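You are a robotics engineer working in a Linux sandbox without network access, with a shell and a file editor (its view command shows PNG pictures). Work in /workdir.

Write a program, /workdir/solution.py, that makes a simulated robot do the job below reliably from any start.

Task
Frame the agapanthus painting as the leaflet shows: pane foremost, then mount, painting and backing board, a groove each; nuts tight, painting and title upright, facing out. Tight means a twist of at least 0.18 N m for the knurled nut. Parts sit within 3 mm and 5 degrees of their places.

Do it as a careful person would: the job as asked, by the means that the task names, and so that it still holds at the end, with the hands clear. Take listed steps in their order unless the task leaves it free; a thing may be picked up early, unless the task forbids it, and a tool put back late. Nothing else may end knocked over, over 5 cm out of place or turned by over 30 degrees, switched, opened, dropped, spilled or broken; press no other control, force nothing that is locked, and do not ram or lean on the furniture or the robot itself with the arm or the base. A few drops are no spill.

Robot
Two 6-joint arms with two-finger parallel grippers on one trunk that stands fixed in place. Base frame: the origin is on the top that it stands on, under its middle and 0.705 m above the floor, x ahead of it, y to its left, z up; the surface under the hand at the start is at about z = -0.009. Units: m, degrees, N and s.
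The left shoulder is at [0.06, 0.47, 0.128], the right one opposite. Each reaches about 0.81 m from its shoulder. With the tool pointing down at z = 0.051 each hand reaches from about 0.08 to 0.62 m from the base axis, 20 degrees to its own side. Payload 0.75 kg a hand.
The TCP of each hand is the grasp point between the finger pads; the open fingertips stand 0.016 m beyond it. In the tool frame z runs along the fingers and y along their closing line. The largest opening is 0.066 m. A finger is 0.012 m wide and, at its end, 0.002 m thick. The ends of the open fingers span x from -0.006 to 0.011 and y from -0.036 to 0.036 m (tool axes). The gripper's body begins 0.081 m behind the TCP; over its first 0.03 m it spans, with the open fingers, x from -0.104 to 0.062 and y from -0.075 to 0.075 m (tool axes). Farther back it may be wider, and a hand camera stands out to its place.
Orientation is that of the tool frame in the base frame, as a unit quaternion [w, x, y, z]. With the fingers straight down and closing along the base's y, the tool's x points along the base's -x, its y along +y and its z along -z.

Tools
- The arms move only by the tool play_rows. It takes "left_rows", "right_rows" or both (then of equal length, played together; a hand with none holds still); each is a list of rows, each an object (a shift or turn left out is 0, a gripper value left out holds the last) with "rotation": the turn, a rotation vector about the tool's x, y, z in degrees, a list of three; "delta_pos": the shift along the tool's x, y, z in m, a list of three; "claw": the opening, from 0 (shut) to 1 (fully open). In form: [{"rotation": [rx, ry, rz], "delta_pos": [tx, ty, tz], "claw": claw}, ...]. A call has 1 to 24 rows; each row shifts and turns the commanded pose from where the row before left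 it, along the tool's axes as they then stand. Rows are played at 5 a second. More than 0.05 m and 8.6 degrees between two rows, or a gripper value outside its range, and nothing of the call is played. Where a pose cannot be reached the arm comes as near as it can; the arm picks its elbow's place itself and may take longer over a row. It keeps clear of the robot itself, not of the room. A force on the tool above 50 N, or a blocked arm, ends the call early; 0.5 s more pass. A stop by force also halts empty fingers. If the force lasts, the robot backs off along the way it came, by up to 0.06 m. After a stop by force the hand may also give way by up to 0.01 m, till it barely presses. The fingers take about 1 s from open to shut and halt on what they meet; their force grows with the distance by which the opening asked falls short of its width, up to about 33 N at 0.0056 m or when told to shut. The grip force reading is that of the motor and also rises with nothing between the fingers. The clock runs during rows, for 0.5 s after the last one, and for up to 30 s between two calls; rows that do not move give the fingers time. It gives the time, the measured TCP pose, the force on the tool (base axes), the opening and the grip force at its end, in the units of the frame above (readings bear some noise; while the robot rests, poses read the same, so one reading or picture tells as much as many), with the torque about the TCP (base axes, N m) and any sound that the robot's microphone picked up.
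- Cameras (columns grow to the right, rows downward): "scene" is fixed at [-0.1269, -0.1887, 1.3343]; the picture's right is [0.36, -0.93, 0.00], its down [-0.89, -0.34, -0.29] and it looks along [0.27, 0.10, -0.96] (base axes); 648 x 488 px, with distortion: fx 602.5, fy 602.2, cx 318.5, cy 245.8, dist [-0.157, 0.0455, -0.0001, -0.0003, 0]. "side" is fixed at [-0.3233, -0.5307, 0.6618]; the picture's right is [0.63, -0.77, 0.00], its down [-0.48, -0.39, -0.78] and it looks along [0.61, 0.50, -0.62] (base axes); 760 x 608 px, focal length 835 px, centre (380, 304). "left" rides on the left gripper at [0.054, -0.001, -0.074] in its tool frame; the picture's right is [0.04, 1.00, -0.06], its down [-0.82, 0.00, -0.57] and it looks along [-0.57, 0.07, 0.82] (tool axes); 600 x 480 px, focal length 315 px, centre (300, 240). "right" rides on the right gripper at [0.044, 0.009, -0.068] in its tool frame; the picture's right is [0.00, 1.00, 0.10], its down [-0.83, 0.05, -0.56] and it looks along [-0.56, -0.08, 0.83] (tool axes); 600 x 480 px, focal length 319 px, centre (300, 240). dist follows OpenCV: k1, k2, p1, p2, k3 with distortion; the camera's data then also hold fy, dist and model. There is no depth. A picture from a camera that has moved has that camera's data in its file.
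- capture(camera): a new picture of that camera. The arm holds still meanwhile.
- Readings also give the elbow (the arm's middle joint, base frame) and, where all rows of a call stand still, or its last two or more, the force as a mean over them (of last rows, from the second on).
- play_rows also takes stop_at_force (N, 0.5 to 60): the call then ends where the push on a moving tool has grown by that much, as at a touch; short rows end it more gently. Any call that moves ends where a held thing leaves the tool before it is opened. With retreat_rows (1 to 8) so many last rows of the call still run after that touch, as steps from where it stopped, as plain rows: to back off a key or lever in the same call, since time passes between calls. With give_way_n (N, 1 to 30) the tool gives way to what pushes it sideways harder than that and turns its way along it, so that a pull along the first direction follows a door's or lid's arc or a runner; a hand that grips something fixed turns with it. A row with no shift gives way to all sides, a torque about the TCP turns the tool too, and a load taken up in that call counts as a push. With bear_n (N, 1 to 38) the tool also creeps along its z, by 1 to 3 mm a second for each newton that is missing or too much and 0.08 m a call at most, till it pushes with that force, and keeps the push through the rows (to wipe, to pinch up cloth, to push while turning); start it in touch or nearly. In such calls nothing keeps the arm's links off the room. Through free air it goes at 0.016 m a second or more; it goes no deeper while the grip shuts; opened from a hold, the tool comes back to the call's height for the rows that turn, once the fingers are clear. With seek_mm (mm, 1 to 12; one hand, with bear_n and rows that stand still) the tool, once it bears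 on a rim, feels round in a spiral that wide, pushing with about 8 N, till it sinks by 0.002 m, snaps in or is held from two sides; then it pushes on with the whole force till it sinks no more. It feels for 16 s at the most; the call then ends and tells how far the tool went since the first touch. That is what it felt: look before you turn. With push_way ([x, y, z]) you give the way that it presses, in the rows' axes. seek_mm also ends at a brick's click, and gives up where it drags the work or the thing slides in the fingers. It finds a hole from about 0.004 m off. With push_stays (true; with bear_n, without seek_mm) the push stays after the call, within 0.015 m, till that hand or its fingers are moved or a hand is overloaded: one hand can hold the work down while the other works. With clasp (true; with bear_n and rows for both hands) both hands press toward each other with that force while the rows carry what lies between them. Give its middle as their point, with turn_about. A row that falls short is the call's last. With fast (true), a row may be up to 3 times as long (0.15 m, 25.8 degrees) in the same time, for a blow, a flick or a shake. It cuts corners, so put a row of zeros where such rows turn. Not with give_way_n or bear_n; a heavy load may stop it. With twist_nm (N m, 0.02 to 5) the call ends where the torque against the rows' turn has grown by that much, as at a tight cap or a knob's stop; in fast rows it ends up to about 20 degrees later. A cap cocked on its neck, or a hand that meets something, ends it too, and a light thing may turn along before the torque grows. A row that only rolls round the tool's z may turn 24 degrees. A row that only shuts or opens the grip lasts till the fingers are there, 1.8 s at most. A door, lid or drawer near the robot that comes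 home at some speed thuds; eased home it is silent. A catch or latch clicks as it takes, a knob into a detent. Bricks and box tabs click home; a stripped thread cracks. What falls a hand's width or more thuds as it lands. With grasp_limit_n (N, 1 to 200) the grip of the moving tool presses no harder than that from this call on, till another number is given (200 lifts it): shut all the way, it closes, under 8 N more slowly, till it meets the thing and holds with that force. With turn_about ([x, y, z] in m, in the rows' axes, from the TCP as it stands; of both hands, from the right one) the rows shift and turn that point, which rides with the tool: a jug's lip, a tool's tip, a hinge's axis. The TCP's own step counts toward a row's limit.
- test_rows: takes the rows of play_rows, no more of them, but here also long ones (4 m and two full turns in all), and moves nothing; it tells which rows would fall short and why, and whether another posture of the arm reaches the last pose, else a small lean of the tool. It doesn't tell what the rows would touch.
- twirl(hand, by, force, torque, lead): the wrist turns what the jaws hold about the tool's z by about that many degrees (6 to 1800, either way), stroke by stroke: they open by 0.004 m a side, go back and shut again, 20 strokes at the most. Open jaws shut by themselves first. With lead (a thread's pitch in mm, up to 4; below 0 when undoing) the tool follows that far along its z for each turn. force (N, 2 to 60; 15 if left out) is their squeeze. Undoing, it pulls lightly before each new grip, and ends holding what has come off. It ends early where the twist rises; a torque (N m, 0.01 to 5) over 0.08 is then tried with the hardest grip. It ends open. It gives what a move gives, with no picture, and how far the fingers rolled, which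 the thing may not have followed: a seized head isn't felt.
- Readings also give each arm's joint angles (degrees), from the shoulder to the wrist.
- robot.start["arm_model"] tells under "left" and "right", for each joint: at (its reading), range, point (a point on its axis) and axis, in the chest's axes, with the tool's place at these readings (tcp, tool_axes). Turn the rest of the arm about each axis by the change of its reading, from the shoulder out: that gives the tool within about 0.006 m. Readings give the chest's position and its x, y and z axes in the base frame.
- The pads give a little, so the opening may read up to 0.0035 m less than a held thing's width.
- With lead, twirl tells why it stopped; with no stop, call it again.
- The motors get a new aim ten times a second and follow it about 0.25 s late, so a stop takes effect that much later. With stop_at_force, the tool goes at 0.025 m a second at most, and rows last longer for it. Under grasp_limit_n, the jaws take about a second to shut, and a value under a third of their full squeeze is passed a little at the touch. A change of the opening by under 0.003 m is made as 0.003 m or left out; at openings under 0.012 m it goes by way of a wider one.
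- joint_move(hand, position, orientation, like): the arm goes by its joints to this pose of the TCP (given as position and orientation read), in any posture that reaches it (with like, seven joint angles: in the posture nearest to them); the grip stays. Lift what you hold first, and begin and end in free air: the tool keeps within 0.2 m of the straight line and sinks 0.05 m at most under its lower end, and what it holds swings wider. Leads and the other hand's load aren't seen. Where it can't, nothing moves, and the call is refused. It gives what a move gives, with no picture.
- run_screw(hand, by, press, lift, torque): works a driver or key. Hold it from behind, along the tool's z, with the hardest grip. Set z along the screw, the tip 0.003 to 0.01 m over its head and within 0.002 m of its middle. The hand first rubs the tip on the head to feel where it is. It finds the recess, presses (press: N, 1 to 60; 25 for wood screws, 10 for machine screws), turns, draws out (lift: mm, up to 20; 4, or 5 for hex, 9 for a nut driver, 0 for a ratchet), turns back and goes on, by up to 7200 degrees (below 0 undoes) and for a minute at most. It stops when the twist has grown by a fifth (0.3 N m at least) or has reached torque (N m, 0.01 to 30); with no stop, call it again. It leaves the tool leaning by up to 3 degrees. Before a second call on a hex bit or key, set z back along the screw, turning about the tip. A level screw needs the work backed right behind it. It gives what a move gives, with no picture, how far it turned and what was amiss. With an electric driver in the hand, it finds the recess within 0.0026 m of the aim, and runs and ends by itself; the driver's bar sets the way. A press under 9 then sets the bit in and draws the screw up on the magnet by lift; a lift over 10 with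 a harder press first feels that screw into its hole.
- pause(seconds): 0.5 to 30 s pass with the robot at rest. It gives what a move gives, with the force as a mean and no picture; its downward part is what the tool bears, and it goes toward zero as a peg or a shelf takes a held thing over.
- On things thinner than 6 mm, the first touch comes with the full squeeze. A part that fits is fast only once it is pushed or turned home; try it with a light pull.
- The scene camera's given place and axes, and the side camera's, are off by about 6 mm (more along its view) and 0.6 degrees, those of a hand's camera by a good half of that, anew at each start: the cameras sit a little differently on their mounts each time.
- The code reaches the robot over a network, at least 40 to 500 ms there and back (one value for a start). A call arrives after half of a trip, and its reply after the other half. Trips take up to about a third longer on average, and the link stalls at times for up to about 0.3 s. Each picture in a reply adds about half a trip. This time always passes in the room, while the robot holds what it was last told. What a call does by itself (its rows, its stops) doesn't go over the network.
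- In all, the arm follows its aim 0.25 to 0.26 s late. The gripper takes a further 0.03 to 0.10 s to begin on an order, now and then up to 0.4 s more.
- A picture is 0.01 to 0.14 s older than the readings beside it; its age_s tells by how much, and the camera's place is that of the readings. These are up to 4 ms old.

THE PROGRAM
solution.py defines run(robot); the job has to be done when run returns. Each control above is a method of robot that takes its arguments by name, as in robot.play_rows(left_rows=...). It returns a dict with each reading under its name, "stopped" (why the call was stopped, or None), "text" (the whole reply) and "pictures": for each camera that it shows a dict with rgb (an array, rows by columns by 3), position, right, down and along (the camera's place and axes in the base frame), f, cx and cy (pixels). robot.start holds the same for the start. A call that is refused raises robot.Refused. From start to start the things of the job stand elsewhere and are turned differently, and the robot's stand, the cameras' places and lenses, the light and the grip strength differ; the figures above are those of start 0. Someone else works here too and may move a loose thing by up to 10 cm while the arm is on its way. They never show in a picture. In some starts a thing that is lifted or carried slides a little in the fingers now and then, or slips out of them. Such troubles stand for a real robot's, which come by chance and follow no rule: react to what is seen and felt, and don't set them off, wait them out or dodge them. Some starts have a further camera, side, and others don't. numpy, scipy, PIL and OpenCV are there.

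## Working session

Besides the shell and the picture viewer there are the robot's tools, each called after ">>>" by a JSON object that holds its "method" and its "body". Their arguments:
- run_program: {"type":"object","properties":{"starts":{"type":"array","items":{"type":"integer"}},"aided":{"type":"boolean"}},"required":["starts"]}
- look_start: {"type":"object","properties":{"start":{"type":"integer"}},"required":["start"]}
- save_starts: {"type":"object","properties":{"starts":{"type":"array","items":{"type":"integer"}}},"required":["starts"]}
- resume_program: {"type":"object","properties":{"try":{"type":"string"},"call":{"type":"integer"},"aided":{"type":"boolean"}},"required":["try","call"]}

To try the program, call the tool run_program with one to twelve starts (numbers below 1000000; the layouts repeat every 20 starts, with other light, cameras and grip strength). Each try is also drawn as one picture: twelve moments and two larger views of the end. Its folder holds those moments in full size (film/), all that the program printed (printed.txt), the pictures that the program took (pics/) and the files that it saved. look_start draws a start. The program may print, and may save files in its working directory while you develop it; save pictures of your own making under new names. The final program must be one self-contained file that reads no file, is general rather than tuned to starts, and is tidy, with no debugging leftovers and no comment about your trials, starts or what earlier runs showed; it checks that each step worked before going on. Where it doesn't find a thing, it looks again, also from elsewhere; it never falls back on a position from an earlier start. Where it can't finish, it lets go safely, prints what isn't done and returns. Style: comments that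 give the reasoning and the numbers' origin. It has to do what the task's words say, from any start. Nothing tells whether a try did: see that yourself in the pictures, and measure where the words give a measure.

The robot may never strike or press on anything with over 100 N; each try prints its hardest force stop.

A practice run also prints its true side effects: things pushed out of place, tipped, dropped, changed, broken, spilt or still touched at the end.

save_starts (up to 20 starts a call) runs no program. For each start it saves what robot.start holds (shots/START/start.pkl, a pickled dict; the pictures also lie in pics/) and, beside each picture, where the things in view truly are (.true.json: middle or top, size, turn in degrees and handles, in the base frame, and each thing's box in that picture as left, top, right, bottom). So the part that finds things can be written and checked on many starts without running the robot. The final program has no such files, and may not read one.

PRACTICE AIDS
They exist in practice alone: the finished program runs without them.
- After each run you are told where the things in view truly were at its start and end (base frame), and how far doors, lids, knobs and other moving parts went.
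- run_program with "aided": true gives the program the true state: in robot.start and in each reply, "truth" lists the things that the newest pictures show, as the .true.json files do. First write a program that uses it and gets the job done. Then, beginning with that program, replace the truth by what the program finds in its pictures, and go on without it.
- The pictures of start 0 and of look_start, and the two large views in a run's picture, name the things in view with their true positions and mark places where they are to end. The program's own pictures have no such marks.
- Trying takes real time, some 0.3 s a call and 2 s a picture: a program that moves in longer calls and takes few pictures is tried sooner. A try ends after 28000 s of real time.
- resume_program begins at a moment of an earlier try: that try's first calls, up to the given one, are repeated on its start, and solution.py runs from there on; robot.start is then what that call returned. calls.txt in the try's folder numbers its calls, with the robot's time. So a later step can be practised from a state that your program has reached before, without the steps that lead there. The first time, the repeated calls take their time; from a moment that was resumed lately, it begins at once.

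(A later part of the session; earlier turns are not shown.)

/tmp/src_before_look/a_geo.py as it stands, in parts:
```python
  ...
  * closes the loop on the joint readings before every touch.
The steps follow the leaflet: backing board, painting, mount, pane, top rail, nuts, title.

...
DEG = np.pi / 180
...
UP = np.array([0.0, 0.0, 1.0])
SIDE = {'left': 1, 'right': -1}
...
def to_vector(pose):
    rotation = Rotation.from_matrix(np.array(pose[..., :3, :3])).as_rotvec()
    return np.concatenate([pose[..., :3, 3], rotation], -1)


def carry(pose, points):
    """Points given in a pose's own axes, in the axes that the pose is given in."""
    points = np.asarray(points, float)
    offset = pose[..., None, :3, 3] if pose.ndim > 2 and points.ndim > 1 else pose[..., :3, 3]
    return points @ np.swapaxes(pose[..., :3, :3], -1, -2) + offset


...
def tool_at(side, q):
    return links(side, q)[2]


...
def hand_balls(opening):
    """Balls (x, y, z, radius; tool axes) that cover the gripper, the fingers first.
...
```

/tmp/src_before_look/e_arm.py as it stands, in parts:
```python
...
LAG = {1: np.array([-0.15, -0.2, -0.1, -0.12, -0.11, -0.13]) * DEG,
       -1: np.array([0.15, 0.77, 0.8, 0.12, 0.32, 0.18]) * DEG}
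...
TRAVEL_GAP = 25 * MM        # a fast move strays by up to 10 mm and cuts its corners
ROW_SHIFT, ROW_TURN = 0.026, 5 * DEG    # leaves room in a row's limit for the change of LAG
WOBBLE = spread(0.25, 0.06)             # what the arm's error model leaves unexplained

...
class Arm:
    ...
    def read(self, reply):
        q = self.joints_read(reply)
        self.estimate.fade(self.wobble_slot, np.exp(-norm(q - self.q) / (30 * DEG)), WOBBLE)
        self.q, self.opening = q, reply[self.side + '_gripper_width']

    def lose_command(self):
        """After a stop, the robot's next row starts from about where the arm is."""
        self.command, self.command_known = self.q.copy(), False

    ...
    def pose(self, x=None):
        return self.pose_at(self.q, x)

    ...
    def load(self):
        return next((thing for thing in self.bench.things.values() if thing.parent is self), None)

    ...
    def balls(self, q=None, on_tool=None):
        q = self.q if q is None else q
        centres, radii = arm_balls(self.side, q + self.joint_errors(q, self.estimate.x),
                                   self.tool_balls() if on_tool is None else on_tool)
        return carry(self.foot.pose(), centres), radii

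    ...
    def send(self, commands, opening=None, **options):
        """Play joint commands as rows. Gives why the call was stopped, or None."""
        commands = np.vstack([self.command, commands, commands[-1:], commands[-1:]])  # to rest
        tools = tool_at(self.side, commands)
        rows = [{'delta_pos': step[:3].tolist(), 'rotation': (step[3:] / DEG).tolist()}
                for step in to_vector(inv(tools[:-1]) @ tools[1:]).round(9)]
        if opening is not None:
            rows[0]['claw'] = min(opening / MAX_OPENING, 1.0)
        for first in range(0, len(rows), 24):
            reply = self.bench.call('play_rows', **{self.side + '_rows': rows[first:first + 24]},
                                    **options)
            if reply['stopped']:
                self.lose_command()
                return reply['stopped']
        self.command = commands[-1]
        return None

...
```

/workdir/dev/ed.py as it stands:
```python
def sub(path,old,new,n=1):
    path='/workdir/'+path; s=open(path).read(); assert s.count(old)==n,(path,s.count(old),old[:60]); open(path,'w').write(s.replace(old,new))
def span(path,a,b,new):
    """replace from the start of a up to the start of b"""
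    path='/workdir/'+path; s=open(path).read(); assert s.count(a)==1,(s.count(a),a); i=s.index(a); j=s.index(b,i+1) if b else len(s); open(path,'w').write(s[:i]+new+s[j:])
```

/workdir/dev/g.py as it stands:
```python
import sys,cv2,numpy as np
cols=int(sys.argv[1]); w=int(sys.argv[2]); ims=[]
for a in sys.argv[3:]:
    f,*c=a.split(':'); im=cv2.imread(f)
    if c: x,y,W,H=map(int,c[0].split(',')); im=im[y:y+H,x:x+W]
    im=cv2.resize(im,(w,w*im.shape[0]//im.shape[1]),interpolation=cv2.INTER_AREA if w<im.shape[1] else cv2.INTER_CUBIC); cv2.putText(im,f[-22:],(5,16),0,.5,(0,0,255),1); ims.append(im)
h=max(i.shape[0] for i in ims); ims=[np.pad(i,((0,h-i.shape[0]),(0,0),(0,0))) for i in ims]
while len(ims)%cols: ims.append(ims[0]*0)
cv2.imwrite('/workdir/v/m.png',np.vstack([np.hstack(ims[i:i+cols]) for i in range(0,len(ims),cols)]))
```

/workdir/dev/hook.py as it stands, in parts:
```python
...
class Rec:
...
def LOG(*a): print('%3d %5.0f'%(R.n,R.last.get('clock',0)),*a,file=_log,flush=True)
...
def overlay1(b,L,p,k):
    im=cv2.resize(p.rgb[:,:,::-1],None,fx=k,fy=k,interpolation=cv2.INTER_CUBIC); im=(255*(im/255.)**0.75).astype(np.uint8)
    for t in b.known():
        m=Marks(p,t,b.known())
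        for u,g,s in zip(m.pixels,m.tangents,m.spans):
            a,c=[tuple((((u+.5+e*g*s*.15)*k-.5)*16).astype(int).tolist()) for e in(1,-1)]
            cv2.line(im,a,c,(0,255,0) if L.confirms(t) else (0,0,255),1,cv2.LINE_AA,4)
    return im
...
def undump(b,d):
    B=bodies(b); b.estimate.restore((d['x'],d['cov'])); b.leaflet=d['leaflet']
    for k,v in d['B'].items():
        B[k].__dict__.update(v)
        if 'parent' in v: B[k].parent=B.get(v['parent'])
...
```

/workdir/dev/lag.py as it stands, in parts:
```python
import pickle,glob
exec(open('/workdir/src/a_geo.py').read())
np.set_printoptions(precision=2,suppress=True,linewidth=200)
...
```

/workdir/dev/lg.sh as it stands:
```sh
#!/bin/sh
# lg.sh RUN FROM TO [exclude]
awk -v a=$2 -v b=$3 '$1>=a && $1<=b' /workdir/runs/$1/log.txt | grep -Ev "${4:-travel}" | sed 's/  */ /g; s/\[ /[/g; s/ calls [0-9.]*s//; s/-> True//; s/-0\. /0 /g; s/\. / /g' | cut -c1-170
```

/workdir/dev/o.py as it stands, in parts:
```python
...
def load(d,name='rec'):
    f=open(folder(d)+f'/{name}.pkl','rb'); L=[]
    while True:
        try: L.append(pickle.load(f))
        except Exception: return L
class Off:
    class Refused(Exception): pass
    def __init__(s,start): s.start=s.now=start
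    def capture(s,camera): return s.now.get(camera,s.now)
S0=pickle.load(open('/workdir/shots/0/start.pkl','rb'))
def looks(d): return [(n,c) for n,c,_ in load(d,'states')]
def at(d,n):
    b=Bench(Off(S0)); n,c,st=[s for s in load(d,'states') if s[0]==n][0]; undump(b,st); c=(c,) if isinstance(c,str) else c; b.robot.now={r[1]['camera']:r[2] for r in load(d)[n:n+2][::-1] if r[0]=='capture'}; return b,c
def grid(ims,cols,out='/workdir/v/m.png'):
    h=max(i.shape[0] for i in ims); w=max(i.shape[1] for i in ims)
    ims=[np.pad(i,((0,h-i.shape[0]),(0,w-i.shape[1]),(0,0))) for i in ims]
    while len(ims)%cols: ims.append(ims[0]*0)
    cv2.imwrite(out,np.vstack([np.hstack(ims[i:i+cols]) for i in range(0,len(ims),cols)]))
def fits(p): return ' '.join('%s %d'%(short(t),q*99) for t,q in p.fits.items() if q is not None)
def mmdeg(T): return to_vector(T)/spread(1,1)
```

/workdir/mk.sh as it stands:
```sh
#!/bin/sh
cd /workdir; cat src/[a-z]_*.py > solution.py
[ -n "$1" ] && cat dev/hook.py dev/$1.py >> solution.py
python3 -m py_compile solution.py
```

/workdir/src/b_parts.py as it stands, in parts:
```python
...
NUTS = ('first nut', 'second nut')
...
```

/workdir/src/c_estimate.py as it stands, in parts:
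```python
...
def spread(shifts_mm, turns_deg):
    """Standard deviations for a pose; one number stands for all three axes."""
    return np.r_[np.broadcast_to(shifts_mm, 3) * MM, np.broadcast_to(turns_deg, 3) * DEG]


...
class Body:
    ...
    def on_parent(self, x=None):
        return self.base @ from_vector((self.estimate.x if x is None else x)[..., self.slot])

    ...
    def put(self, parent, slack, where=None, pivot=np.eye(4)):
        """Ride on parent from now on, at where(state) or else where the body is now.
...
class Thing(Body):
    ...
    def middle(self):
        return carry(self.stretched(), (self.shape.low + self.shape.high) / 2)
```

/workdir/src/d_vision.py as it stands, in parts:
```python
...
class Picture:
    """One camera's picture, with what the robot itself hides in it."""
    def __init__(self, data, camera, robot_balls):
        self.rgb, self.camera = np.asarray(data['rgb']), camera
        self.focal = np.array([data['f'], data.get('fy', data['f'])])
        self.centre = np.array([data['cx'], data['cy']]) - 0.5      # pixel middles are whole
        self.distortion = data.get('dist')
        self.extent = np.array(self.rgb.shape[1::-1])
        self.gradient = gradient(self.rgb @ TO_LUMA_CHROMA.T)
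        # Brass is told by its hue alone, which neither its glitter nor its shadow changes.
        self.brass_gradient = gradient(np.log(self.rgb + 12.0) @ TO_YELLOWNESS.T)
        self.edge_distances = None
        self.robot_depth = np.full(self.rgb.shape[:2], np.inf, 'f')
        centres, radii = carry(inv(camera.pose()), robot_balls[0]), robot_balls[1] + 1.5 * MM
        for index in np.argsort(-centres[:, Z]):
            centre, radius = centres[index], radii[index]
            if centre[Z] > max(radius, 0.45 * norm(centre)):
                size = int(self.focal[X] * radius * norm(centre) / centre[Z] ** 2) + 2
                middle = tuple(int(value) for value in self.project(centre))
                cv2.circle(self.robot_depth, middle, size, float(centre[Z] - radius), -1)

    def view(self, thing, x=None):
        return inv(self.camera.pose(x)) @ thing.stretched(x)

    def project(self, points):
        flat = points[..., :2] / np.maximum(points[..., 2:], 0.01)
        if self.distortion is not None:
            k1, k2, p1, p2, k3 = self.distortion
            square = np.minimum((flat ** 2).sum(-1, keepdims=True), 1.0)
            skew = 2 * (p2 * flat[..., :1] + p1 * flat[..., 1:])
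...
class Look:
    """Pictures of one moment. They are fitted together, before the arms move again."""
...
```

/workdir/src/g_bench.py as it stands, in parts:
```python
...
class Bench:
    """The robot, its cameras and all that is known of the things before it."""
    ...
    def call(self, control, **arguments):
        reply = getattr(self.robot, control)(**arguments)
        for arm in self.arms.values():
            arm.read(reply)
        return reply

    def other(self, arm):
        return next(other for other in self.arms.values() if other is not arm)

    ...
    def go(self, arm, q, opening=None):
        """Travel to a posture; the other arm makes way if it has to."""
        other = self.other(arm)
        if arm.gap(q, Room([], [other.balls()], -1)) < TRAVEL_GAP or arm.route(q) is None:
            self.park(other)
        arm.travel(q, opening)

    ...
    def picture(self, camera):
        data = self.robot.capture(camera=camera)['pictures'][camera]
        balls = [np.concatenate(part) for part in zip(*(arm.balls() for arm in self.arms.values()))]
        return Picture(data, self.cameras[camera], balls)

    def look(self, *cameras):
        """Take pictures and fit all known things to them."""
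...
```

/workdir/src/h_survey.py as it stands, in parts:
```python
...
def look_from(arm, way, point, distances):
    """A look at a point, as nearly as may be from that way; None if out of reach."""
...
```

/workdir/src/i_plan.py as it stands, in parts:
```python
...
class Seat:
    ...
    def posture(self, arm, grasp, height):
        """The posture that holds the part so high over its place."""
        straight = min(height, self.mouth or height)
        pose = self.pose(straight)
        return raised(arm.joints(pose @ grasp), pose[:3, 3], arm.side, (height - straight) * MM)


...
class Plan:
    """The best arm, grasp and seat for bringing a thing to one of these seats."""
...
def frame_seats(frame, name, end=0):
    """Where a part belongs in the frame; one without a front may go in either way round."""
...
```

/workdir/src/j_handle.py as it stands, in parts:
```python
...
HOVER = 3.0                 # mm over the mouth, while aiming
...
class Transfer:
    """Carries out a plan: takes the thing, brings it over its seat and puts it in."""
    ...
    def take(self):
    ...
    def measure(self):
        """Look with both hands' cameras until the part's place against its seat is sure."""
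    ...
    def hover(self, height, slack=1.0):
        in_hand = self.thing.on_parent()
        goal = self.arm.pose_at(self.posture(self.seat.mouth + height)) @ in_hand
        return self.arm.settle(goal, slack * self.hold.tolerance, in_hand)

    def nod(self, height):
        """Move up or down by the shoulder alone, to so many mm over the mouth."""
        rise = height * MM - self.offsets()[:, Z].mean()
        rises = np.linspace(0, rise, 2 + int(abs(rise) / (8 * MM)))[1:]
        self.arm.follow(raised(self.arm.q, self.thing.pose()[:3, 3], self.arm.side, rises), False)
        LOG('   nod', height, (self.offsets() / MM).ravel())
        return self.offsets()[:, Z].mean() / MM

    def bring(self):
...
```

```bash
cd /workdir && dev/lg.sh 016_start29 30 200; echo; dev/lg.sh 016_start32 92 140 xx; tail -3 runs/016_start32/calls.txt | cut -c1-300; echo; dev/lg.sh 016_start34 0 300 'travel|look|settle|find' | cut -c1-120; grep -l "too early" -r runs/013*/*.txt runs/012*/*.txt runs/011*/*.txt 2>/dev/null; python3 dev/g.py 2 800 runs/016_start34/pics/000_scene.png:100,0,330,220 runs/016_start32/pics/000_scene.png:180,0,330,220
```

```text
 30 90 look l lrck 94 fram 87 rail 99 pain 99 pane 92
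 31 92 settle l [0.4 0.3 -0.9 0.3 0 0.3]  (0)
 32 92 look l lrck 94 fram 83 rail 91 pain 99 pane 91
 34 96 settle l [0 0 0.3 0 -0.1 -0.2]  (1)
 35 98 gripped 0.0021 32.5
 41 116 look lr fram 95 rrck 87 lrck 99 rail 82 hold 68 firs 77 back 88 pain 80 moun 99 pane 87
 41 116 ends [-0.5 -5.6 35.1 -0.7 -3.5 42.8] doubt 0.37 inhand [2.8 -0.1 0.5 0.2 -0.4 0.6]
 42 118 nod 10 [-0.3 -4.1 8.1 -0.4 -1.9 9.5]
 43 120 settle l [-0.6 0.2 -2.9 -1.6 0.4 0 ]  (1)
 46 123 settle l [0.5 0.5 -1.2 -1.2 0.2 -0.1]  (3)
 48 123 look lr fram 89 rail 91 rrck 92 lrck 99 firs 77 hold 89 back 91 moun 99 pain 52 pane 96
 48 123 ends [0.2 0.7 2.1 0.2 0.3 1.7] doubt 0.38 inhand [2.6 -0.1 0.9 0.1 -0.3 0.6]
 48 123 settle l [0.2 0.5 -1 -1.2 0.4 -0.1]  (0)
 49 125 nod -5 [-0.8 0.7 -4 -0.8 0.5 -6.2]
 50 127 nod -9 [-0.9 0.7 -7.2 -1 0.5 -10.2]
 52 127 look lr fram 89 rail 91 rrck 87 lrck 99 back 91 moun 94 pane 83
 52 127 ends [-0.8 0.4 -7.3 -0.8 0.3 -10.2] doubt 0.36 inhand [2.7 -0.4 0.8 0 -0.3 0.6]
 53 131 low [0.3 -0.3 -73.7 0.3 0.5 -74.3]
 55 131 look lr fram 89 rail 89 rrck 89 lrck 99 back 89 moun 99 pain 99 pane 99
 55 131 ends [0.2 0.1 -73.6 0.2 0.6 -74.4] doubt 1.01 inhand [2.4 -0.3 0.9 0 -0.2 0.5]
 58 137 look lr fram 93 rail 94 lrck 83 rrck 93 firs 77 hold 99 pain 93 moun 99 pane 99
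 58 137 ends [0.6 0.2 -73.9 0.6 0.5 -73.9] doubt 0.80 inhand [2.8 -0.3 1 0 -0.5 0.4]
 61 140 look lr fram 92 rail 94 lrck 83 rrck 95 firs 77 hold 99 pain 77 moun 99 pane 99
 61 140 ends [0.6 0.2 -73.9 0.6 0.5 -73.9] doubt 0.75 inhand [2.8 -0.3 1 0 -0.5 0.4]
 64 143 look lr fram 94 rail 94 lrck 84 rrck 93 firs 82 hold 99 pain 94 moun 83 pane 90
 64 143 ends [0.6 0.3 -73.9 0.6 0.5 -73.9] doubt 0.73 inhand [2.8 -0.3 1 0 -0.5 0.4]

 92 203 settle l [1.3 0.1 -1 0.3 -0.3 -0.1]  (1)
 93 203 look l rrck 96 hold 99 moun 92 back 99 titl 99
101 216 settle l [-0.3 -0.1 -1.1 0.3 -0.4 -0.2]  (7)
102 218 gripped 0.0017 32.9
101 215.9 s play_rows
102 217.7 s play_rows
103 220.5 s play_rows

 32 106 ===== pane
 41 121 gripped 0.0019 33.3
 50 150 ends [-2.7 1.5 33.7 -2.9 0.3 41.5] doubt 0.44 inhand [-1.9 2.2 -3.8 1.8 1.1 0.5]
 51 152 nod 10 [-1.3 1.9 9.3 -1.3 0 9.9]
 56 156 ends [1.6 0 2.1 1.6 -0.7 5.2] doubt 0.41 inhand [-1 2.2 -3.5 1.7 0.3 0.4]
 59 161 nod -5 [0.9 -0.1 -3 0.9 0.5 -2.6]
 60 162 nod -7 [1.1 0 -3.1 1.1 0.6 -2.7]
 61 164 nod 4.0 [1.4 0.1 2.4 1.4 0.3 4.6]
 64 165 ends [0.2 0.9 0.5 0.2 0.1 3.3] doubt 0.45 inhand [-0.7 2 -3.5 1.5 0 0.2]
 67 170 nod -5 [0.3 0.7 -3.4 0.3 1.4 -3.8]
 68 171 nod -9 [0 1 -6.9 0 1.5 -8.5]
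 70 171 ends [-0.1 1.1 -7 -0.1 1.5 -8.6] doubt 0.37 inhand [-0.6 1.9 -3.5 1.4 0 0.2]
 71 175 low [0.6 0.8 -63.3 0.6 0.3 -63.1]
 73 175 ends [1.2 0.1 -62 1.2 -0.2 -60.7] doubt 1.23 inhand [0.1 1.2 -1.6 0.8 -0.5 0.2]
 76 181 ends [1.1 0.2 -62.1 1.1 -0.2 -61 ] doubt 0.85 inhand [0.1 1.2 -1.7 0.8 -0.4 0.2]
 80 192 ends [1 0.1 -61.7 1 -0.4 -61.1] doubt 0.42 inhand [-0.1 1.1 -1.3 0.8 -0.3 0.2]
 84 197 seated [0.5 0 -0.3 0 0.1 -0.1]
 84 197 ===== mount
 92 212 gripped 0.0015 32.8
101 241 ends [1.6 -1.4 46.9 1.3 -1.4 37.9] doubt 0.27 inhand [-0.2 -0.4 0.3 -0.2 -0.1 -0.4]
102 244 nod 10 [1.3 -1.6 7.4 1.3 -0.7 6.7]
108 249 ends [-0.3 -1 2 -0.3 -0.4 2 ] doubt 0.25 inhand [-0.3 -0.6 0.3 -0.3 -0.1 -0.4]
116 260 nod -5 [-0.2 -0.8 -6.5 -0.2 -0.4 -4.9]
117 262 nod -9 [0.9 -0.8 -13.9 0.8 -0.3 -10.5]
119 262 ends [0.8 -0.7 -13.9 0.8 -0.3 -10.4] doubt 0.27 inhand [-0.3 -0.5 0.2 -0.2 -0.2 -0.4]
120 265 low [0.4 -0.5 -66.2 0.4 0 -65.7]
122 265 ends [0.7 -0.7 -66.3 0.7 0 -65.8] doubt 0.29 inhand [-0.1 -0.6 0.2 -0.3 -0.2 -0.4]
126 271 seated [-0.5 -0.1 1.2 0.1 -0.1 -0.1]
126 271 ===== painting
134 287 gripped 0.0022 33.0
142 311 ends [0.4 0.5 32 -0.2 0.2 45.5] doubt 0.78 inhand [-1.7 -4.8 -2.8 -2.8 -0.1 -0.1]
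147 326 ends [0.9 5.3 35.7 0.4 5 47.7] doubt 0.45 inhand [-1.1 0.2 -0.4 0.2 0.5 -0.2]
148 328 nod 10 [1.8 5.4 10.2 1.7 5.2 13.8]
152 331 ends [-0.6 -0.3 2.2 -0.6 -1.1 3.7] doubt 0.43 inhand [-1.4 0.2 -0.8 0.2 0.8 -0.3]
155 336 nod -5 [-0.3 1.1 -1.8 -0.3 0.8 -2.6]
156 338 nod -7 [-0.4 1.3 -6.4 -0.5 1 -9 ]
157 339 nod -9 [-0.3 1.3 -6.5 -0.3 1 -9 ]
159 339 ends [1.3 0.3 -5.8 1.3 -0.2 -6.1] doubt 0.99 inhand [0 -0.9 0.8 -0.6 0 -0.4]
162 341 ends [1.2 0.4 -5.7 1.2 -0.1 -6.1] doubt 0.38 inhand [-0.2 -0.8 0.9 -0.5 0.1 -0.4]
163 345 low [0.2 0.1 -66.9 0.2 -0.3 -67.4]
165 345 ends [-0.2 0.1 -66.9 -0.2 -0.3 -67.8] doubt 0.63 inhand [-0.4 -0.8 0.7 -0.5 0.3 -0.4]
171 366 ends [-0.4 0.1 -67 -0.4 -0.1 -68.2] doubt 0.48 inhand [-0.6 -0.7 0.5 -0.5 0.3 -0.3]
175 371 seated [0.4 0.4 0 0 0.1 -0.1]
175 371 ===== backing board
184 391 gripped 0.0019 33.2
193 421 ends [4 -4.5 45.7 3.8 -3.4 37.7] doubt 0.33 inhand [-2.1 -0.3 1.8 -0.1 0.6 0 ]
194 424 nod 10 [3.4 -4.4 9.1 3.4 -3.4 8.5]
198 427 ends [0.5 0.5 2.5 0.5 -0.3 3.3] doubt 0.35 inhand [-2.1 0.1 2.1 0.1 0.8 -0.1]
207 440 nod -5 [0.6 -0.3 -4.5 0.6 -0.4 -3.6]
208 441 nod -9 [0.3 -0.5 -8.6 0.3 -0.5 -7 ]
210 441 ends [0.8 -0.4 -8.9 0.8 -0.5 -6.9] doubt 0.42 inhand [-1.7 0.2 2 0.2 0.6 -0.1]
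211 445 low [-0.5 0.7 -63.1 -0.5 0.6 -63.4]
213 445 ends [-0.8 0.5 -62.5 -0.8 0.6 -63.6] doubt 0.85 inhand [-2.1 0.2 2.3 0.2 0.9 -0.1]
217 455 ends [-1 0.5 -62.5 -1 0.7 -63.9] doubt 0.45 inhand [-2.2 0.2 2.2 0.2 1 -0.1]
221 461 seated [0.2 0 -0.4 0.2 -0.1 -0.1]
221 461 ===== rail
229 480 gripped 0.0325 33.0
238 509 ends [-0.9 -1.8 18.7 -1.1 -2.1 25.6] doubt 0.31 inhand [-0.5 -0.1 0.9 -0.7 0.1 0 ]
239 512 nod 10 [0.5 -1.9 8.8 0.5 -2.3 12.7]
243 514 ends [0.1 0.2 1.9 0.1 -0.2 2.1] doubt 0.25 inhand [-0.4 -0.2 0.7 -0.6 0.1 0 ]
244 516 nod -5 [0.2 -0.2 -2.8 0.2 -0.5 -4.4]
245 517 nod -9 [0.4 -0.4 -4.7 0.4 -0.9 -6.8]
247 517 ends [0.6 -0.6 -4.9 0.6 -0.9 -6.7] doubt 0.24 inhand [-0.3 -0.2 0.6 -0.6 0.1 0.1]
248 520 low [0.8 0.3 -25.6 0.8 0.6 -25.9]
250 520 ends [0.8 0.3 -25.6 0.8 0.4 -25.9] doubt 0.24 inhand [0 -0.2 0.6 -0.7 0.1 0 ]
254 525 seated [0.8 0.3 0.2 -0.2 0 0 ]
```

View /workdir/v/m.png

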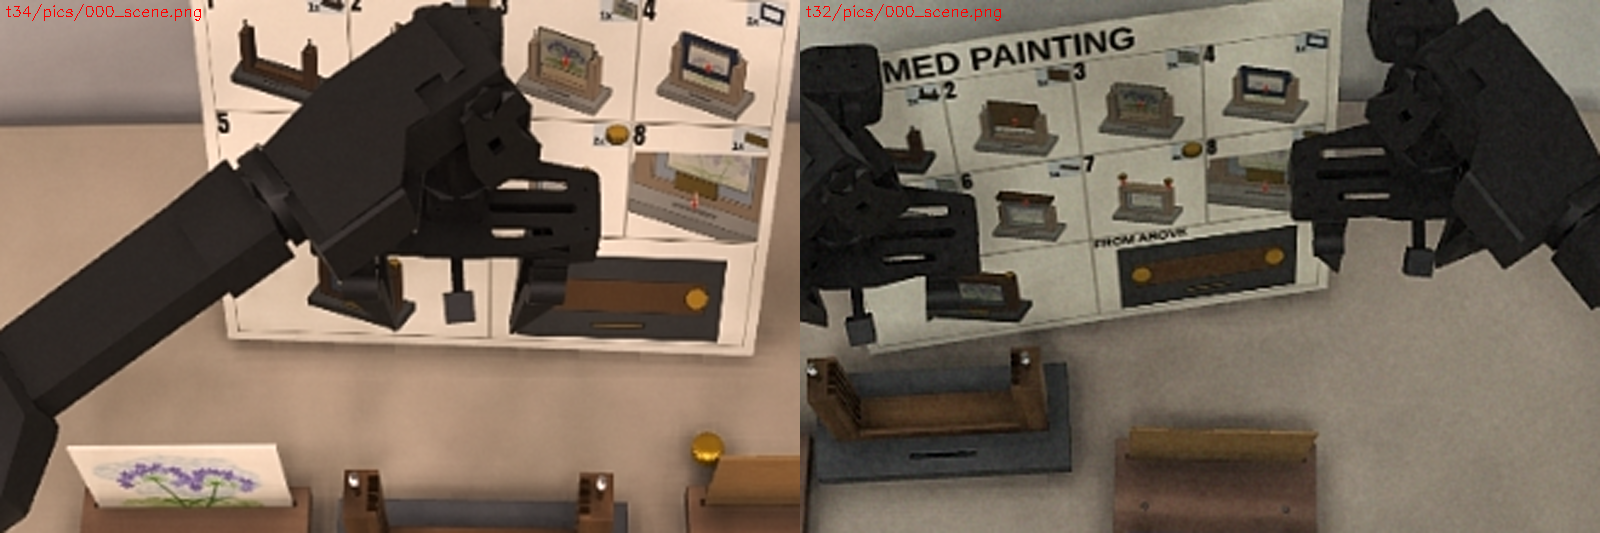

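```bash
cd /workdir && python3 - <<'E'
import sys; sys.path.insert(0,'dev')
from ed import *
span('src/e_arm.py',"        tools = tool_at(self.side, commands)\n","        if opening is not None:\n            rows[0]",'''        while True:
            tools = tool_at(self.side, commands)
            steps = to_vector(inv(tools[:-1]) @ tools[1:]).round(9)
            long = np.flatnonzero((norm(steps.reshape(-1, 2, 3), axis=2) > ROW_LIMITS).any(1))
            if not long.size:
                break
            commands = np.insert(commands, long + 1, (commands[long] + commands[long + 1]) / 2, 0)
        rows = [{'delta_pos': step[:3].tolist(), 'rotation': (step[3:] / DEG).tolist()}
                for step in steps]
''')
sub('src/e_arm.py',"ROW_SHIFT, ROW_TURN = 0.026, 5 * DEG    # leaves room in a row's limit for the change of LAG\n","ROW_LIMITS = 0.049, 8.4 * DEG           # what the robot accepts\nROW_SHIFT, ROW_TURN = 0.026, 5 * DEG    # the pace of travel\n")
sub('src/a_geo.py',"The steps follow the leaflet: backing board, painting, mount, pane, top rail, nuts, title.","The parts go in as the task lists them: pane, mount, painting, backing board, rail, nuts, title.")
E
ls runs/016_start34/*.pkl; tail -2 runs/016_start34/calls.txt
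cat > dev/t_nut.py <<'E'

def TR(*names): return [(t['name'][:9],t['centre'],t['yaw'],t['tilt']) for t in R.truth if any(n in t['name'] for n in names)]
def run(robot):
    global R
    R=Rec(robot); st=R.start; R.start=pickle.load(open('/workdir/runs/016_start34/rec.pkl','rb'))[2]; b=Bench(R)
    undump(b,pickle.load(open('/workdir/runs/016_start34/ck255.pkl','rb')))
    try:
        n='first nut'; p=Plan(b,b.things[n],frame_seats(b.frame,n,1)); LOG(p.arm.side,p.ease)
        t=Transfer(p); t.take(); t.bring(); t.hover(HOVER,1.5); t.measure(); t.hover(HOVER); a=t.arm
        for d in (-2,-5,-8): t.nod(d); t.measure(); LOG(TR('nut','standing'))
        for by in (180,720,1800,1800):
            r=b.call('twirl',hand=a.side,by=by,lead=1.0,force=15,torque=.28); LOG({k:v for k,v in r.items() if k not in('truth','text') and not k.startswith(('left_','right_','chest'))}); LOG(r['text'][:600]); LOG(a.q/DEG,to_vector(inv(t.seat.pose(0))@a.pose())/spread(1,1))
            a.lose_command(); t.thing.put(b.frame,spread((.5,.5,4),1),lambda x:t.seat.pose(4,x)); b.look(*SIDE); LOG(TR('nut','standing'),to_vector(inv(t.seat.pose())@t.thing.pose())/spread(1,1))
    except Trouble as e: print(e)
E
./mk.sh t_nut
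```

```text
runs/016_start34/ck126.pkl
runs/016_start34/ck175.pkl
runs/016_start34/ck221.pkl
runs/016_start34/ck255.pkl
runs/016_start34/ck32.pkl
runs/016_start34/ck84.pkl
runs/016_start34/rec.pkl
runs/016_start34/states.pkl
254 524.9 s capture
255 526.6 s pause
```

>>> {"method": "resume_program", "body": {"try": "016_start34", "call": 255, "aided": true}}

```text
start 34: the program ran to its end; ended at 606 s after 30 calls; force stops 0; side effects: frame nut0 is still touched; picture: runs/017_start34/film.png
truly, at the start (base frame, m): standing frame middle [0.276, 0.073, 0.069], turned -89.0 degrees; acrylic pane middle [0.226, 0.274, 0.048], turned -88.0 degrees; blue window mount middle [0.242, -0.155, 0.048], turned -88.0 degrees; agapanthus painting middle [0.314, 0.277, 0.048], turned -88.0 degrees; backing board middle [0.325, -0.152, 0.048], turned -88.0 degrees; top rail middle [0.113, 0.247, 0.005], turned 115.0 degrees; title plate middle [0.181, -0.157, 0.011], turned -88.0 degrees; knurled nut middle [0.183, -0.057, 0.005], turned -166.0 degrees; knurled nut middle [0.371, -0.087, 0.005], turned -15.0 degrees; framing leaflet middle [0.547, 0.074, 0.126], turned -90.0 degrees
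truly, at the end (base frame, m): standing frame middle [0.276, 0.073, 0.069], turned -89.0 degrees; acrylic pane middle [0.269, 0.072, 0.073], turned -89.0 degrees; blue window mount middle [0.276, 0.073, 0.073], turned -89.0 degrees; agapanthus painting middle [0.282, 0.072, 0.073], turned -89.0 degrees; backing board middle [0.288, 0.073, 0.073], turned -89.0 degrees; top rail middle [0.279, 0.072, 0.123], turned 91.0 degrees; title plate middle [0.181, -0.157, 0.011], turned -88.0 degrees; knurled nut middle [0.279, -0.003, 0.169], turned 109.0 degrees; knurled nut middle [0.371, -0.087, 0.005], turned -15.0 degrees; framing leaflet middle [0.547, 0.074, 0.126], turned -90.0 degrees
the first nut cannot be made out over its place
```

```bash
cd /workdir && dev/lg.sh 017_start34 0 200; ls runs/017_start34/o*; python3 dev/g.py 2 900 $(ls runs/017_start34/o*.jpg | tail -4)
```

```text
 0 527 left 0.8744074650121222
 4 541 look l rrck 87 fram 74 hold 96 firs 71 seco 37 moun 14
 5 543 settle l [-0.1 -0.8 -1 0.4 -0.1 0.1]  (0)
 6 543 look l rrck 84 fram 58 firs 74 hold 91
 8 546 settle l [0.5 0 0.2 0 -0.3 0.1]  (1)
 9 548 gripped 0.022 32.4
 15 564 look lr fram 87 rrck 95 lrck 68 hold 92 seco 71 rail 83 titl 88
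 15 564 ends [-1.1 -0.1 20.3 -1.1 -0.1 20.3] doubt 2.25 inhand [1.3 0.2 0.3 0.2 0 0.2]
 20 579 look lr fram 89 rrck 77 lrck 82 seco 79 hold 96 moun 94 rail 88 titl 52
 20 579 ends [-1.2 0 20.3 -1.2 0 20.3] doubt 2.25 inhand [1.3 0.2 0.3 0.2 0 0.2]
 23 582 look lr fram 84 rrck 72 lrck 84 seco 79 hold 99 moun 92 rail 88 titl 49
 23 582 ends [-1.3 0 20.4 -1.3 0 20.4] doubt 2.25 inhand [1.3 0.2 0.3 0.2 0 0.2]
 26 585 look lr fram 88 rrck 73 lrck 84 seco 79 hold 99 moun 94 rail 89 titl 49
 26 585 ends [-1.3 0 20.4 -1.3 0 20.4] doubt 2.25 inhand [1.3 0.2 0.3 0.2 0 0.2]
runs/017_start34/o004.jpg
runs/017_start34/o006.jpg
runs/017_start34/o015.jpg
runs/017_start34/o020.jpg
runs/017_start34/o023.jpg
runs/017_start34/o026.jpg
```

View /workdir/v/m.png

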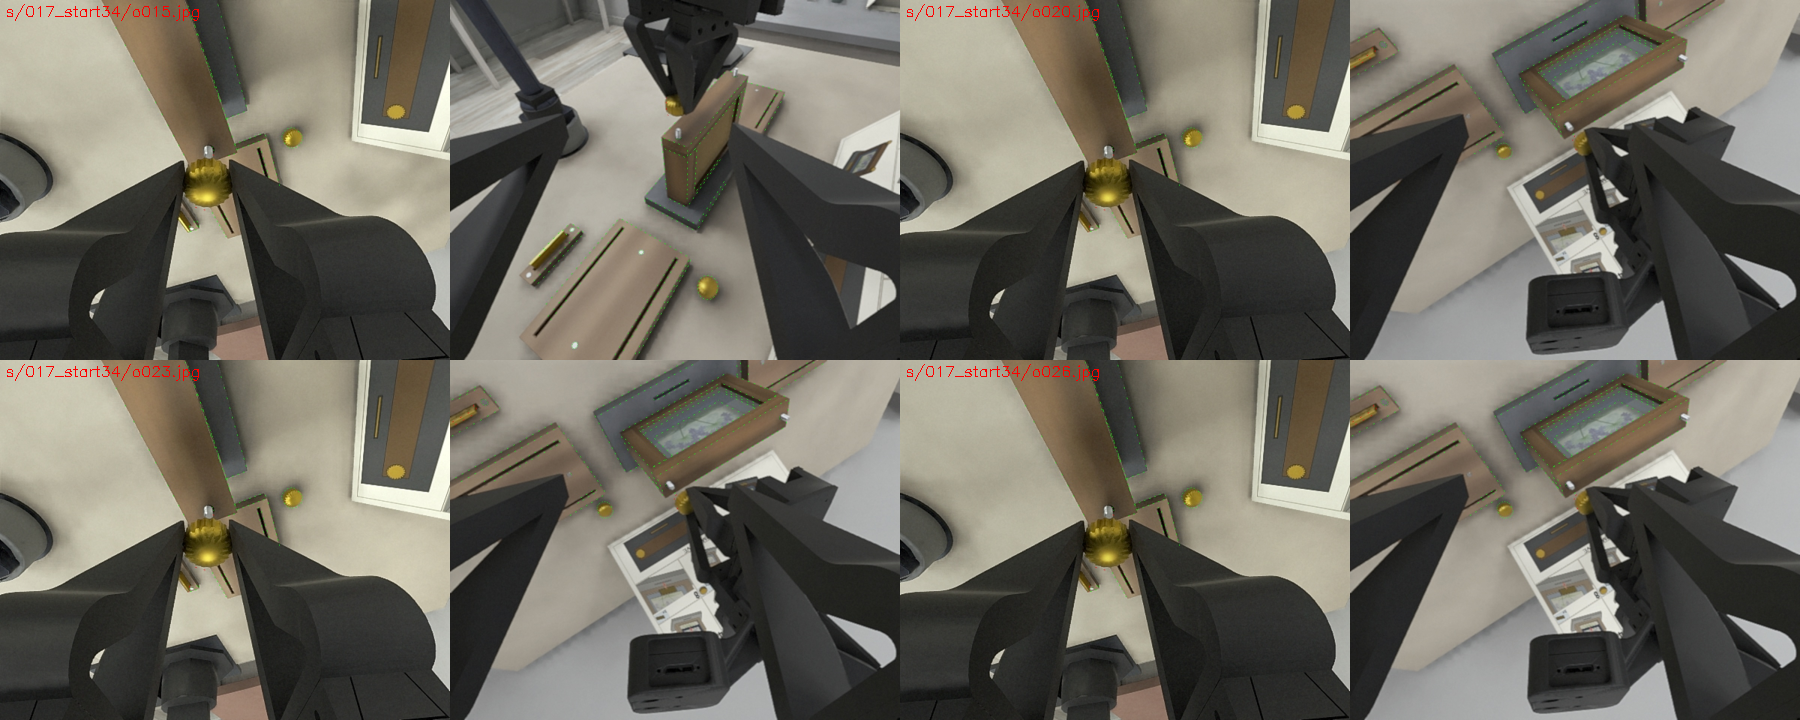

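```bash
cd /workdir && python3 - <<'E'
import sys; sys.path.insert(0,'dev')
from ed import *
sub('src/d_vision.py',"""float(centre[Z] - radius), -1)
""","""float(centre[Z] - radius), -1)
        # The balls are larger than the robot, which is dark grey: what is not, lies beside it.
        logs = np.log(cv2.GaussianBlur(self.rgb.astype('f'), (0, 0), 0.8) + 12)
        covered = np.isfinite(self.robot_depth)
        logs -= np.median(logs[covered | ~covered.any()], axis=0)
        light = logs.mean(2)
        grey = (light < 0.7) & (norm(logs - light[..., None], axis=2) < 0.22)
        grey = cv2.morphologyEx(grey.astype('u1'), cv2.MORPH_OPEN, np.ones((2, 2)))
        self.robot_depth[cv2.dilate(grey, np.ones((5, 5))) == 0] = np.inf
""")
E
cat > /tmp/j.py <<'E'
exec(open('dev/o.py').read())
ims=[]
for d,n in (('017_start34',14),('017_start34',19),('016_start29',47),('016_start32',93)):
    b,c=at(d,n); L=b.look(*c); print(fits(L))
    if '017' in d: print(mmdeg(b.things['first nut'].on_parent()))
    for p in L.pictures:
        im=overlay1(b,L,p,1); im[np.isfinite(p.robot_depth),2]=150; ims.append(im[::1,::1])
    if '017' in d:
      for p in L.pictures:
        u=p.project(carry(p.view(b.things['first nut']),[0,0,0.005])).astype(int); ims.append(overlay1(b,L,p,4)[4*u[1]-240:4*u[1]+240,4*u[0]-300:4*u[0]+300])
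grid([cv2.resize(i,(450,360),interpolation=cv2.INTER_AREA) for i in ims],4)
E
OMP_NUM_THREADS=1 python3 /tmp/j.py
```

```text
fram 87 rrck 95 lrck 69 hold 86 seco 71 rail 83 titl 93 firs 72
[  -1.2     0.39   14.99  -31.39 -176.59   -0.17]
fram 89 rrck 78 lrck 82 seco 79 hold 97 moun 94 rail 88 firs 56 titl 62
[  -0.34    0.23   20.71  -31.43 -176.84    0.25]
fram 88 rrck 84 rail 90 lrck 98 firs 77 hold 89 back 91 pain 85 moun 94 pane 97
rrck 96 hold 99 moun 90 back 99 titl 99
```

View /workdir/v/m.png

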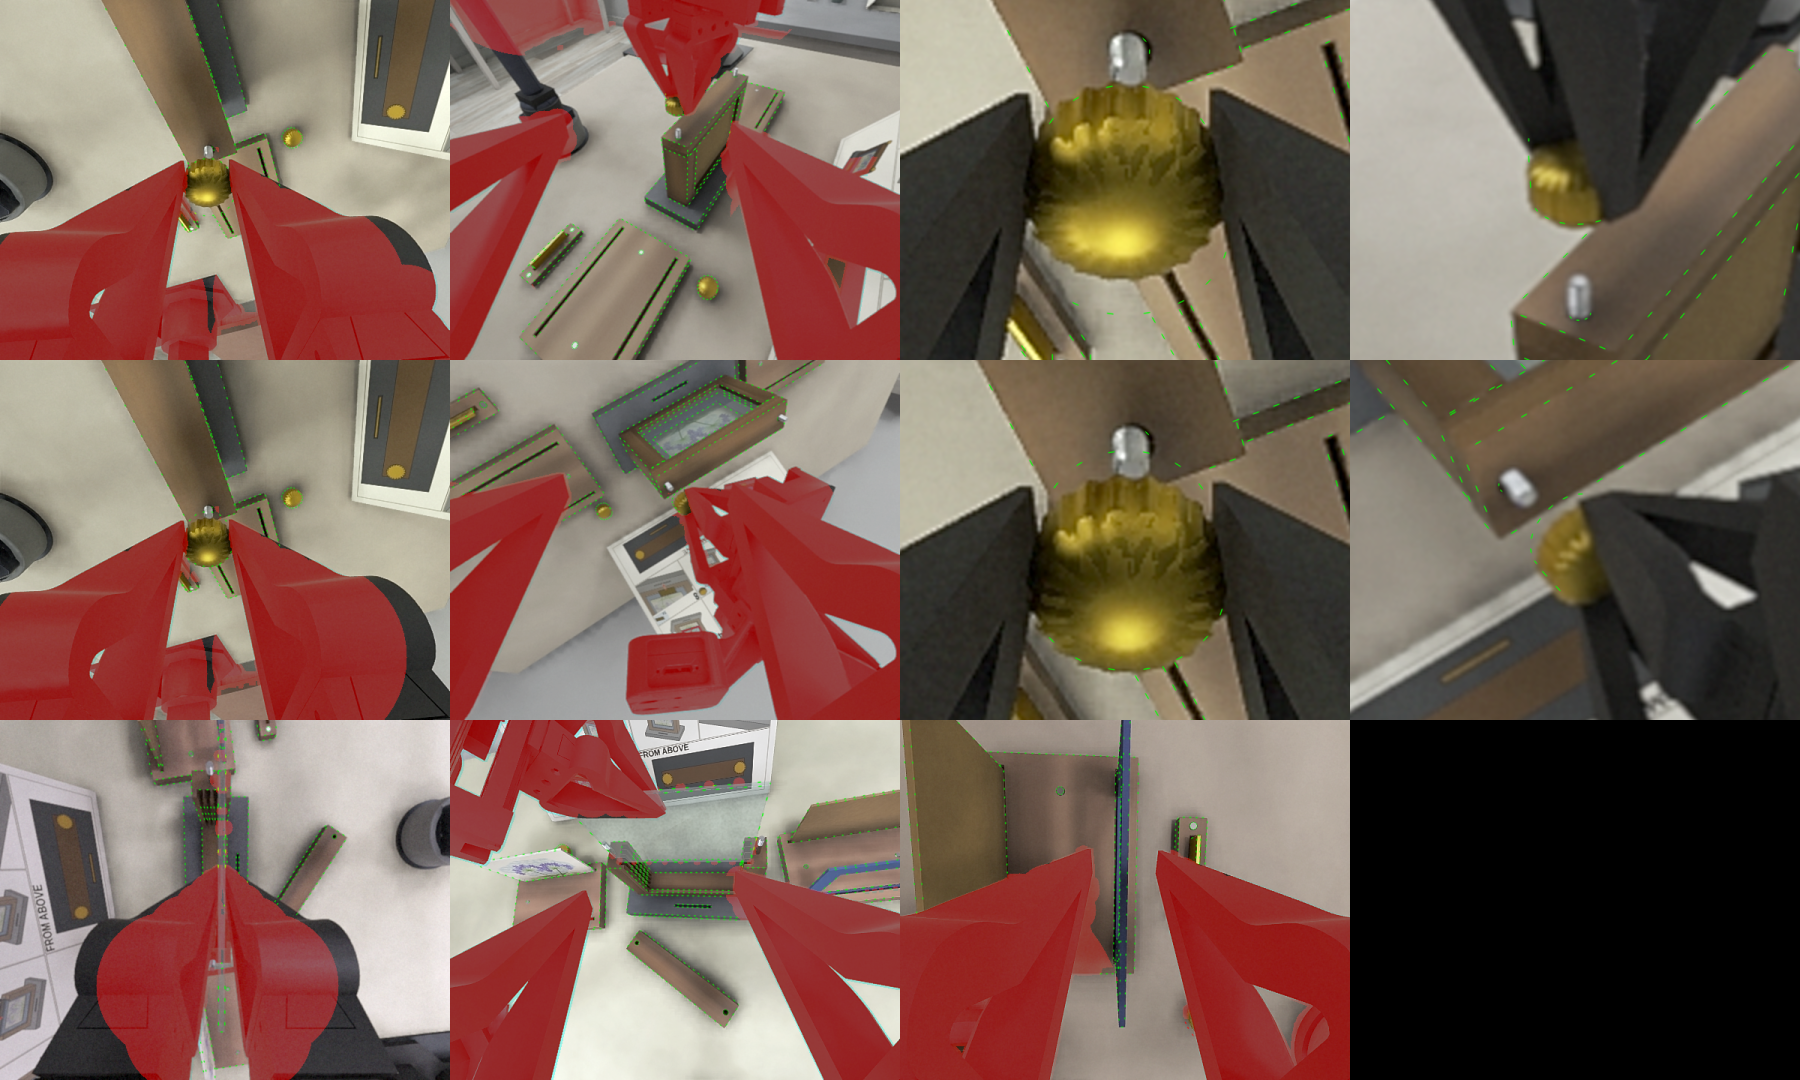

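```bash
cd /workdir && python3 - <<'E'
import sys; sys.path.insert(0,'dev')
from ed import *
sub('src/g_bench.py',"""        balls = [np.concatenate(part) for part in zip(*(arm.balls() for arm in self.arms.values()))]
        return Picture(data, self.cameras[camera], balls)
""","""        balls = [arm.balls(on_tool=hand_balls(arm.opening)) for arm in self.arms.values()]
        return Picture(data, self.cameras[camera], [np.concatenate(part) for part in zip(*balls)])
""")
E
cat > /tmp/j.py <<'E'
exec(open('dev/o.py').read())
C=[]
for d in ('016_start34','013_start29','013_start32','015_start29'):
  for n,cs in looks(d):
    b,cs=at(d,n)
    for c in cs:
      if c=='scene': continue
      for name in NUTS:
        t=b.things[name]; V=inv(b.cameras[c].pose())@t.pose(); s=V[:3,3]; e=inv(V)[:3,3]
        if t.parent and s[2]>0 and abs(s[0]/s[2])<.8 and -.65<s[1]/s[2]<-.15 and norm(e)<.25: C.append((e[2]/norm(e)+3*norm(e),d,n,c,name,e))
C.sort(key=lambda r:r[0]); ims=[]; seen=[]
for _,d,n,c,name,e in C:
    if any(norm(e-f)<.01 for f in seen): continue
    seen.append(e); b,cs=at(d,n); p=b.picture(c); u=p.project(carry(p.view(b.things[name]),[0,0,0.009])).astype(int); print(d,n,c,e)
    im=overlay1(b,Look(b.estimate,[p]),p,6); im=np.pad(im,((200,200),(200,200),(0,0))); ims.append(im[6*u[1]:6*u[1]+400,6*u[0]:6*u[0]+400])
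    if len(ims)==8: break
grid(ims,4)
E
OMP_NUM_THREADS=1 python3 /tmp/j.py
```

```text
016_start34 89 right [-0.12 -0.07  0.2 ]
016_start34 179 right [-0.04 -0.05  0.22]
```

View /workdir/v/m.png

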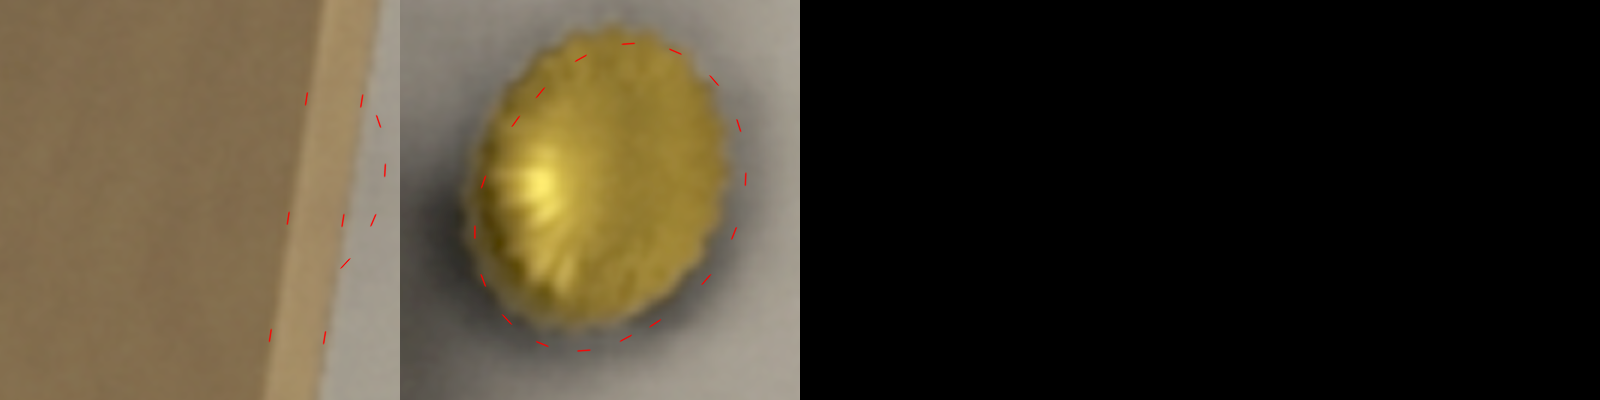

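```bash
cd /workdir && cat >> dev/hook.py <<'E'
def TR(*names): return [(t['name'][:9],t['centre'],t['yaw'],t['tilt']) for t in R.truth if any(n in t['name'] for n in names)]
def resumed(robot,d,n,first=None):
    global R
    R=Rec(robot); R.start=pickle.load(open(f'/workdir/runs/{first or d}/rec.pkl','rb'))[2]; b=Bench(R)
    undump(b,pickle.load(open(f'/workdir/runs/{d}/ck{n}.pkl','rb'))); return b
E
cat > dev/t_x.py <<'E'

def run(robot):
    b=resumed(robot,'016_start34',255)
    n='first nut'; p=Plan(b,b.things[n],frame_seats(b.frame,n,1))
    t=Transfer(p); t.take(); b.go(t.arm,t.posture(90)); o=b.other(t.arm); x=t.arm.pose()[:3,0]*np.sign(-t.arm.pose()[1,0])
    for w in (x,x-.5*UP,x+.4*UP): look_from(o,w,t.thing.middle(),(.13,.16))
E
./mk.sh t_x
```

```text
(no output)
```

>>> {"method": "resume_program", "body": {"try": "016_start34", "call": 255, "aided": true}}

```text
start 34: the program ran to its end; ended at 586 s after 20 calls; force stops 0; side effects: frame nut0 is still touched; picture: runs/018_start34/film.png
truly, at the start (base frame, m): standing frame middle [0.276, 0.073, 0.069], turned -89.0 degrees; acrylic pane middle [0.226, 0.274, 0.048], turned -88.0 degrees; blue window mount middle [0.242, -0.155, 0.048], turned -88.0 degrees; agapanthus painting middle [0.314, 0.277, 0.048], turned -88.0 degrees; backing board middle [0.325, -0.152, 0.048], turned -88.0 degrees; top rail middle [0.113, 0.247, 0.005], turned 115.0 degrees; title plate middle [0.181, -0.157, 0.011], turned -88.0 degrees; knurled nut middle [0.183, -0.057, 0.005], turned -166.0 degrees; knurled nut middle [0.371, -0.087, 0.005], turned -15.0 degrees; framing leaflet middle [0.547, 0.074, 0.126], turned -90.0 degrees
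truly, at the end (base frame, m): standing frame middle [0.276, 0.073, 0.069], turned -89.0 degrees; acrylic pane middle [0.269, 0.072, 0.073], turned -89.0 degrees; blue window mount middle [0.276, 0.073, 0.073], turned -89.0 degrees; agapanthus painting middle [0.282, 0.072, 0.073], turned -89.0 degrees; top rail middle [0.279, 0.072, 0.123], turned 91.0 degrees; title plate middle [0.181, -0.157, 0.011], turned -88.0 degrees; knurled nut middle [0.277, 0.004, 0.226], turned 108.0 degrees; knurled nut middle [0.371, -0.087, 0.005], turned -15.0 degrees; framing leaflet middle [0.547, 0.074, 0.126], turned -90.0 degrees
```

```bash
cd /workdir && cat > /tmp/j.py <<'E'
exec(open('dev/o.py').read())
ims=[]; d='018_start34'
for n,cs in looks(d):
    b,cs=at(d,n); p=b.picture(cs[0]); t=b.things['first nut']; u=p.project(carry(p.view(t),[0,0,0.009])).astype(int); print(n,cs,inv(p.view(t))[:3,3])
    im=overlay1(b,Look(b.estimate,[p]),p,5); im=np.pad(im,((250,250),(250,250),(0,0))); ims.append(im[5*u[1]:5*u[1]+500,5*u[0]:5*u[0]+500])
grid(ims,3)
E
OMP_NUM_THREADS=1 python3 /tmp/j.py
```

```text
4 ('left',) [-0.06  0.02  0.15]
6 ('left',) [-0.06  0.02  0.13]
14 ('right',) [ 0.16 -0.03  0.07]
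17 ('right',) [ 0.17  0.02 -0.03]
20 ('right',) [ 0.16 -0.05  0.06]
```

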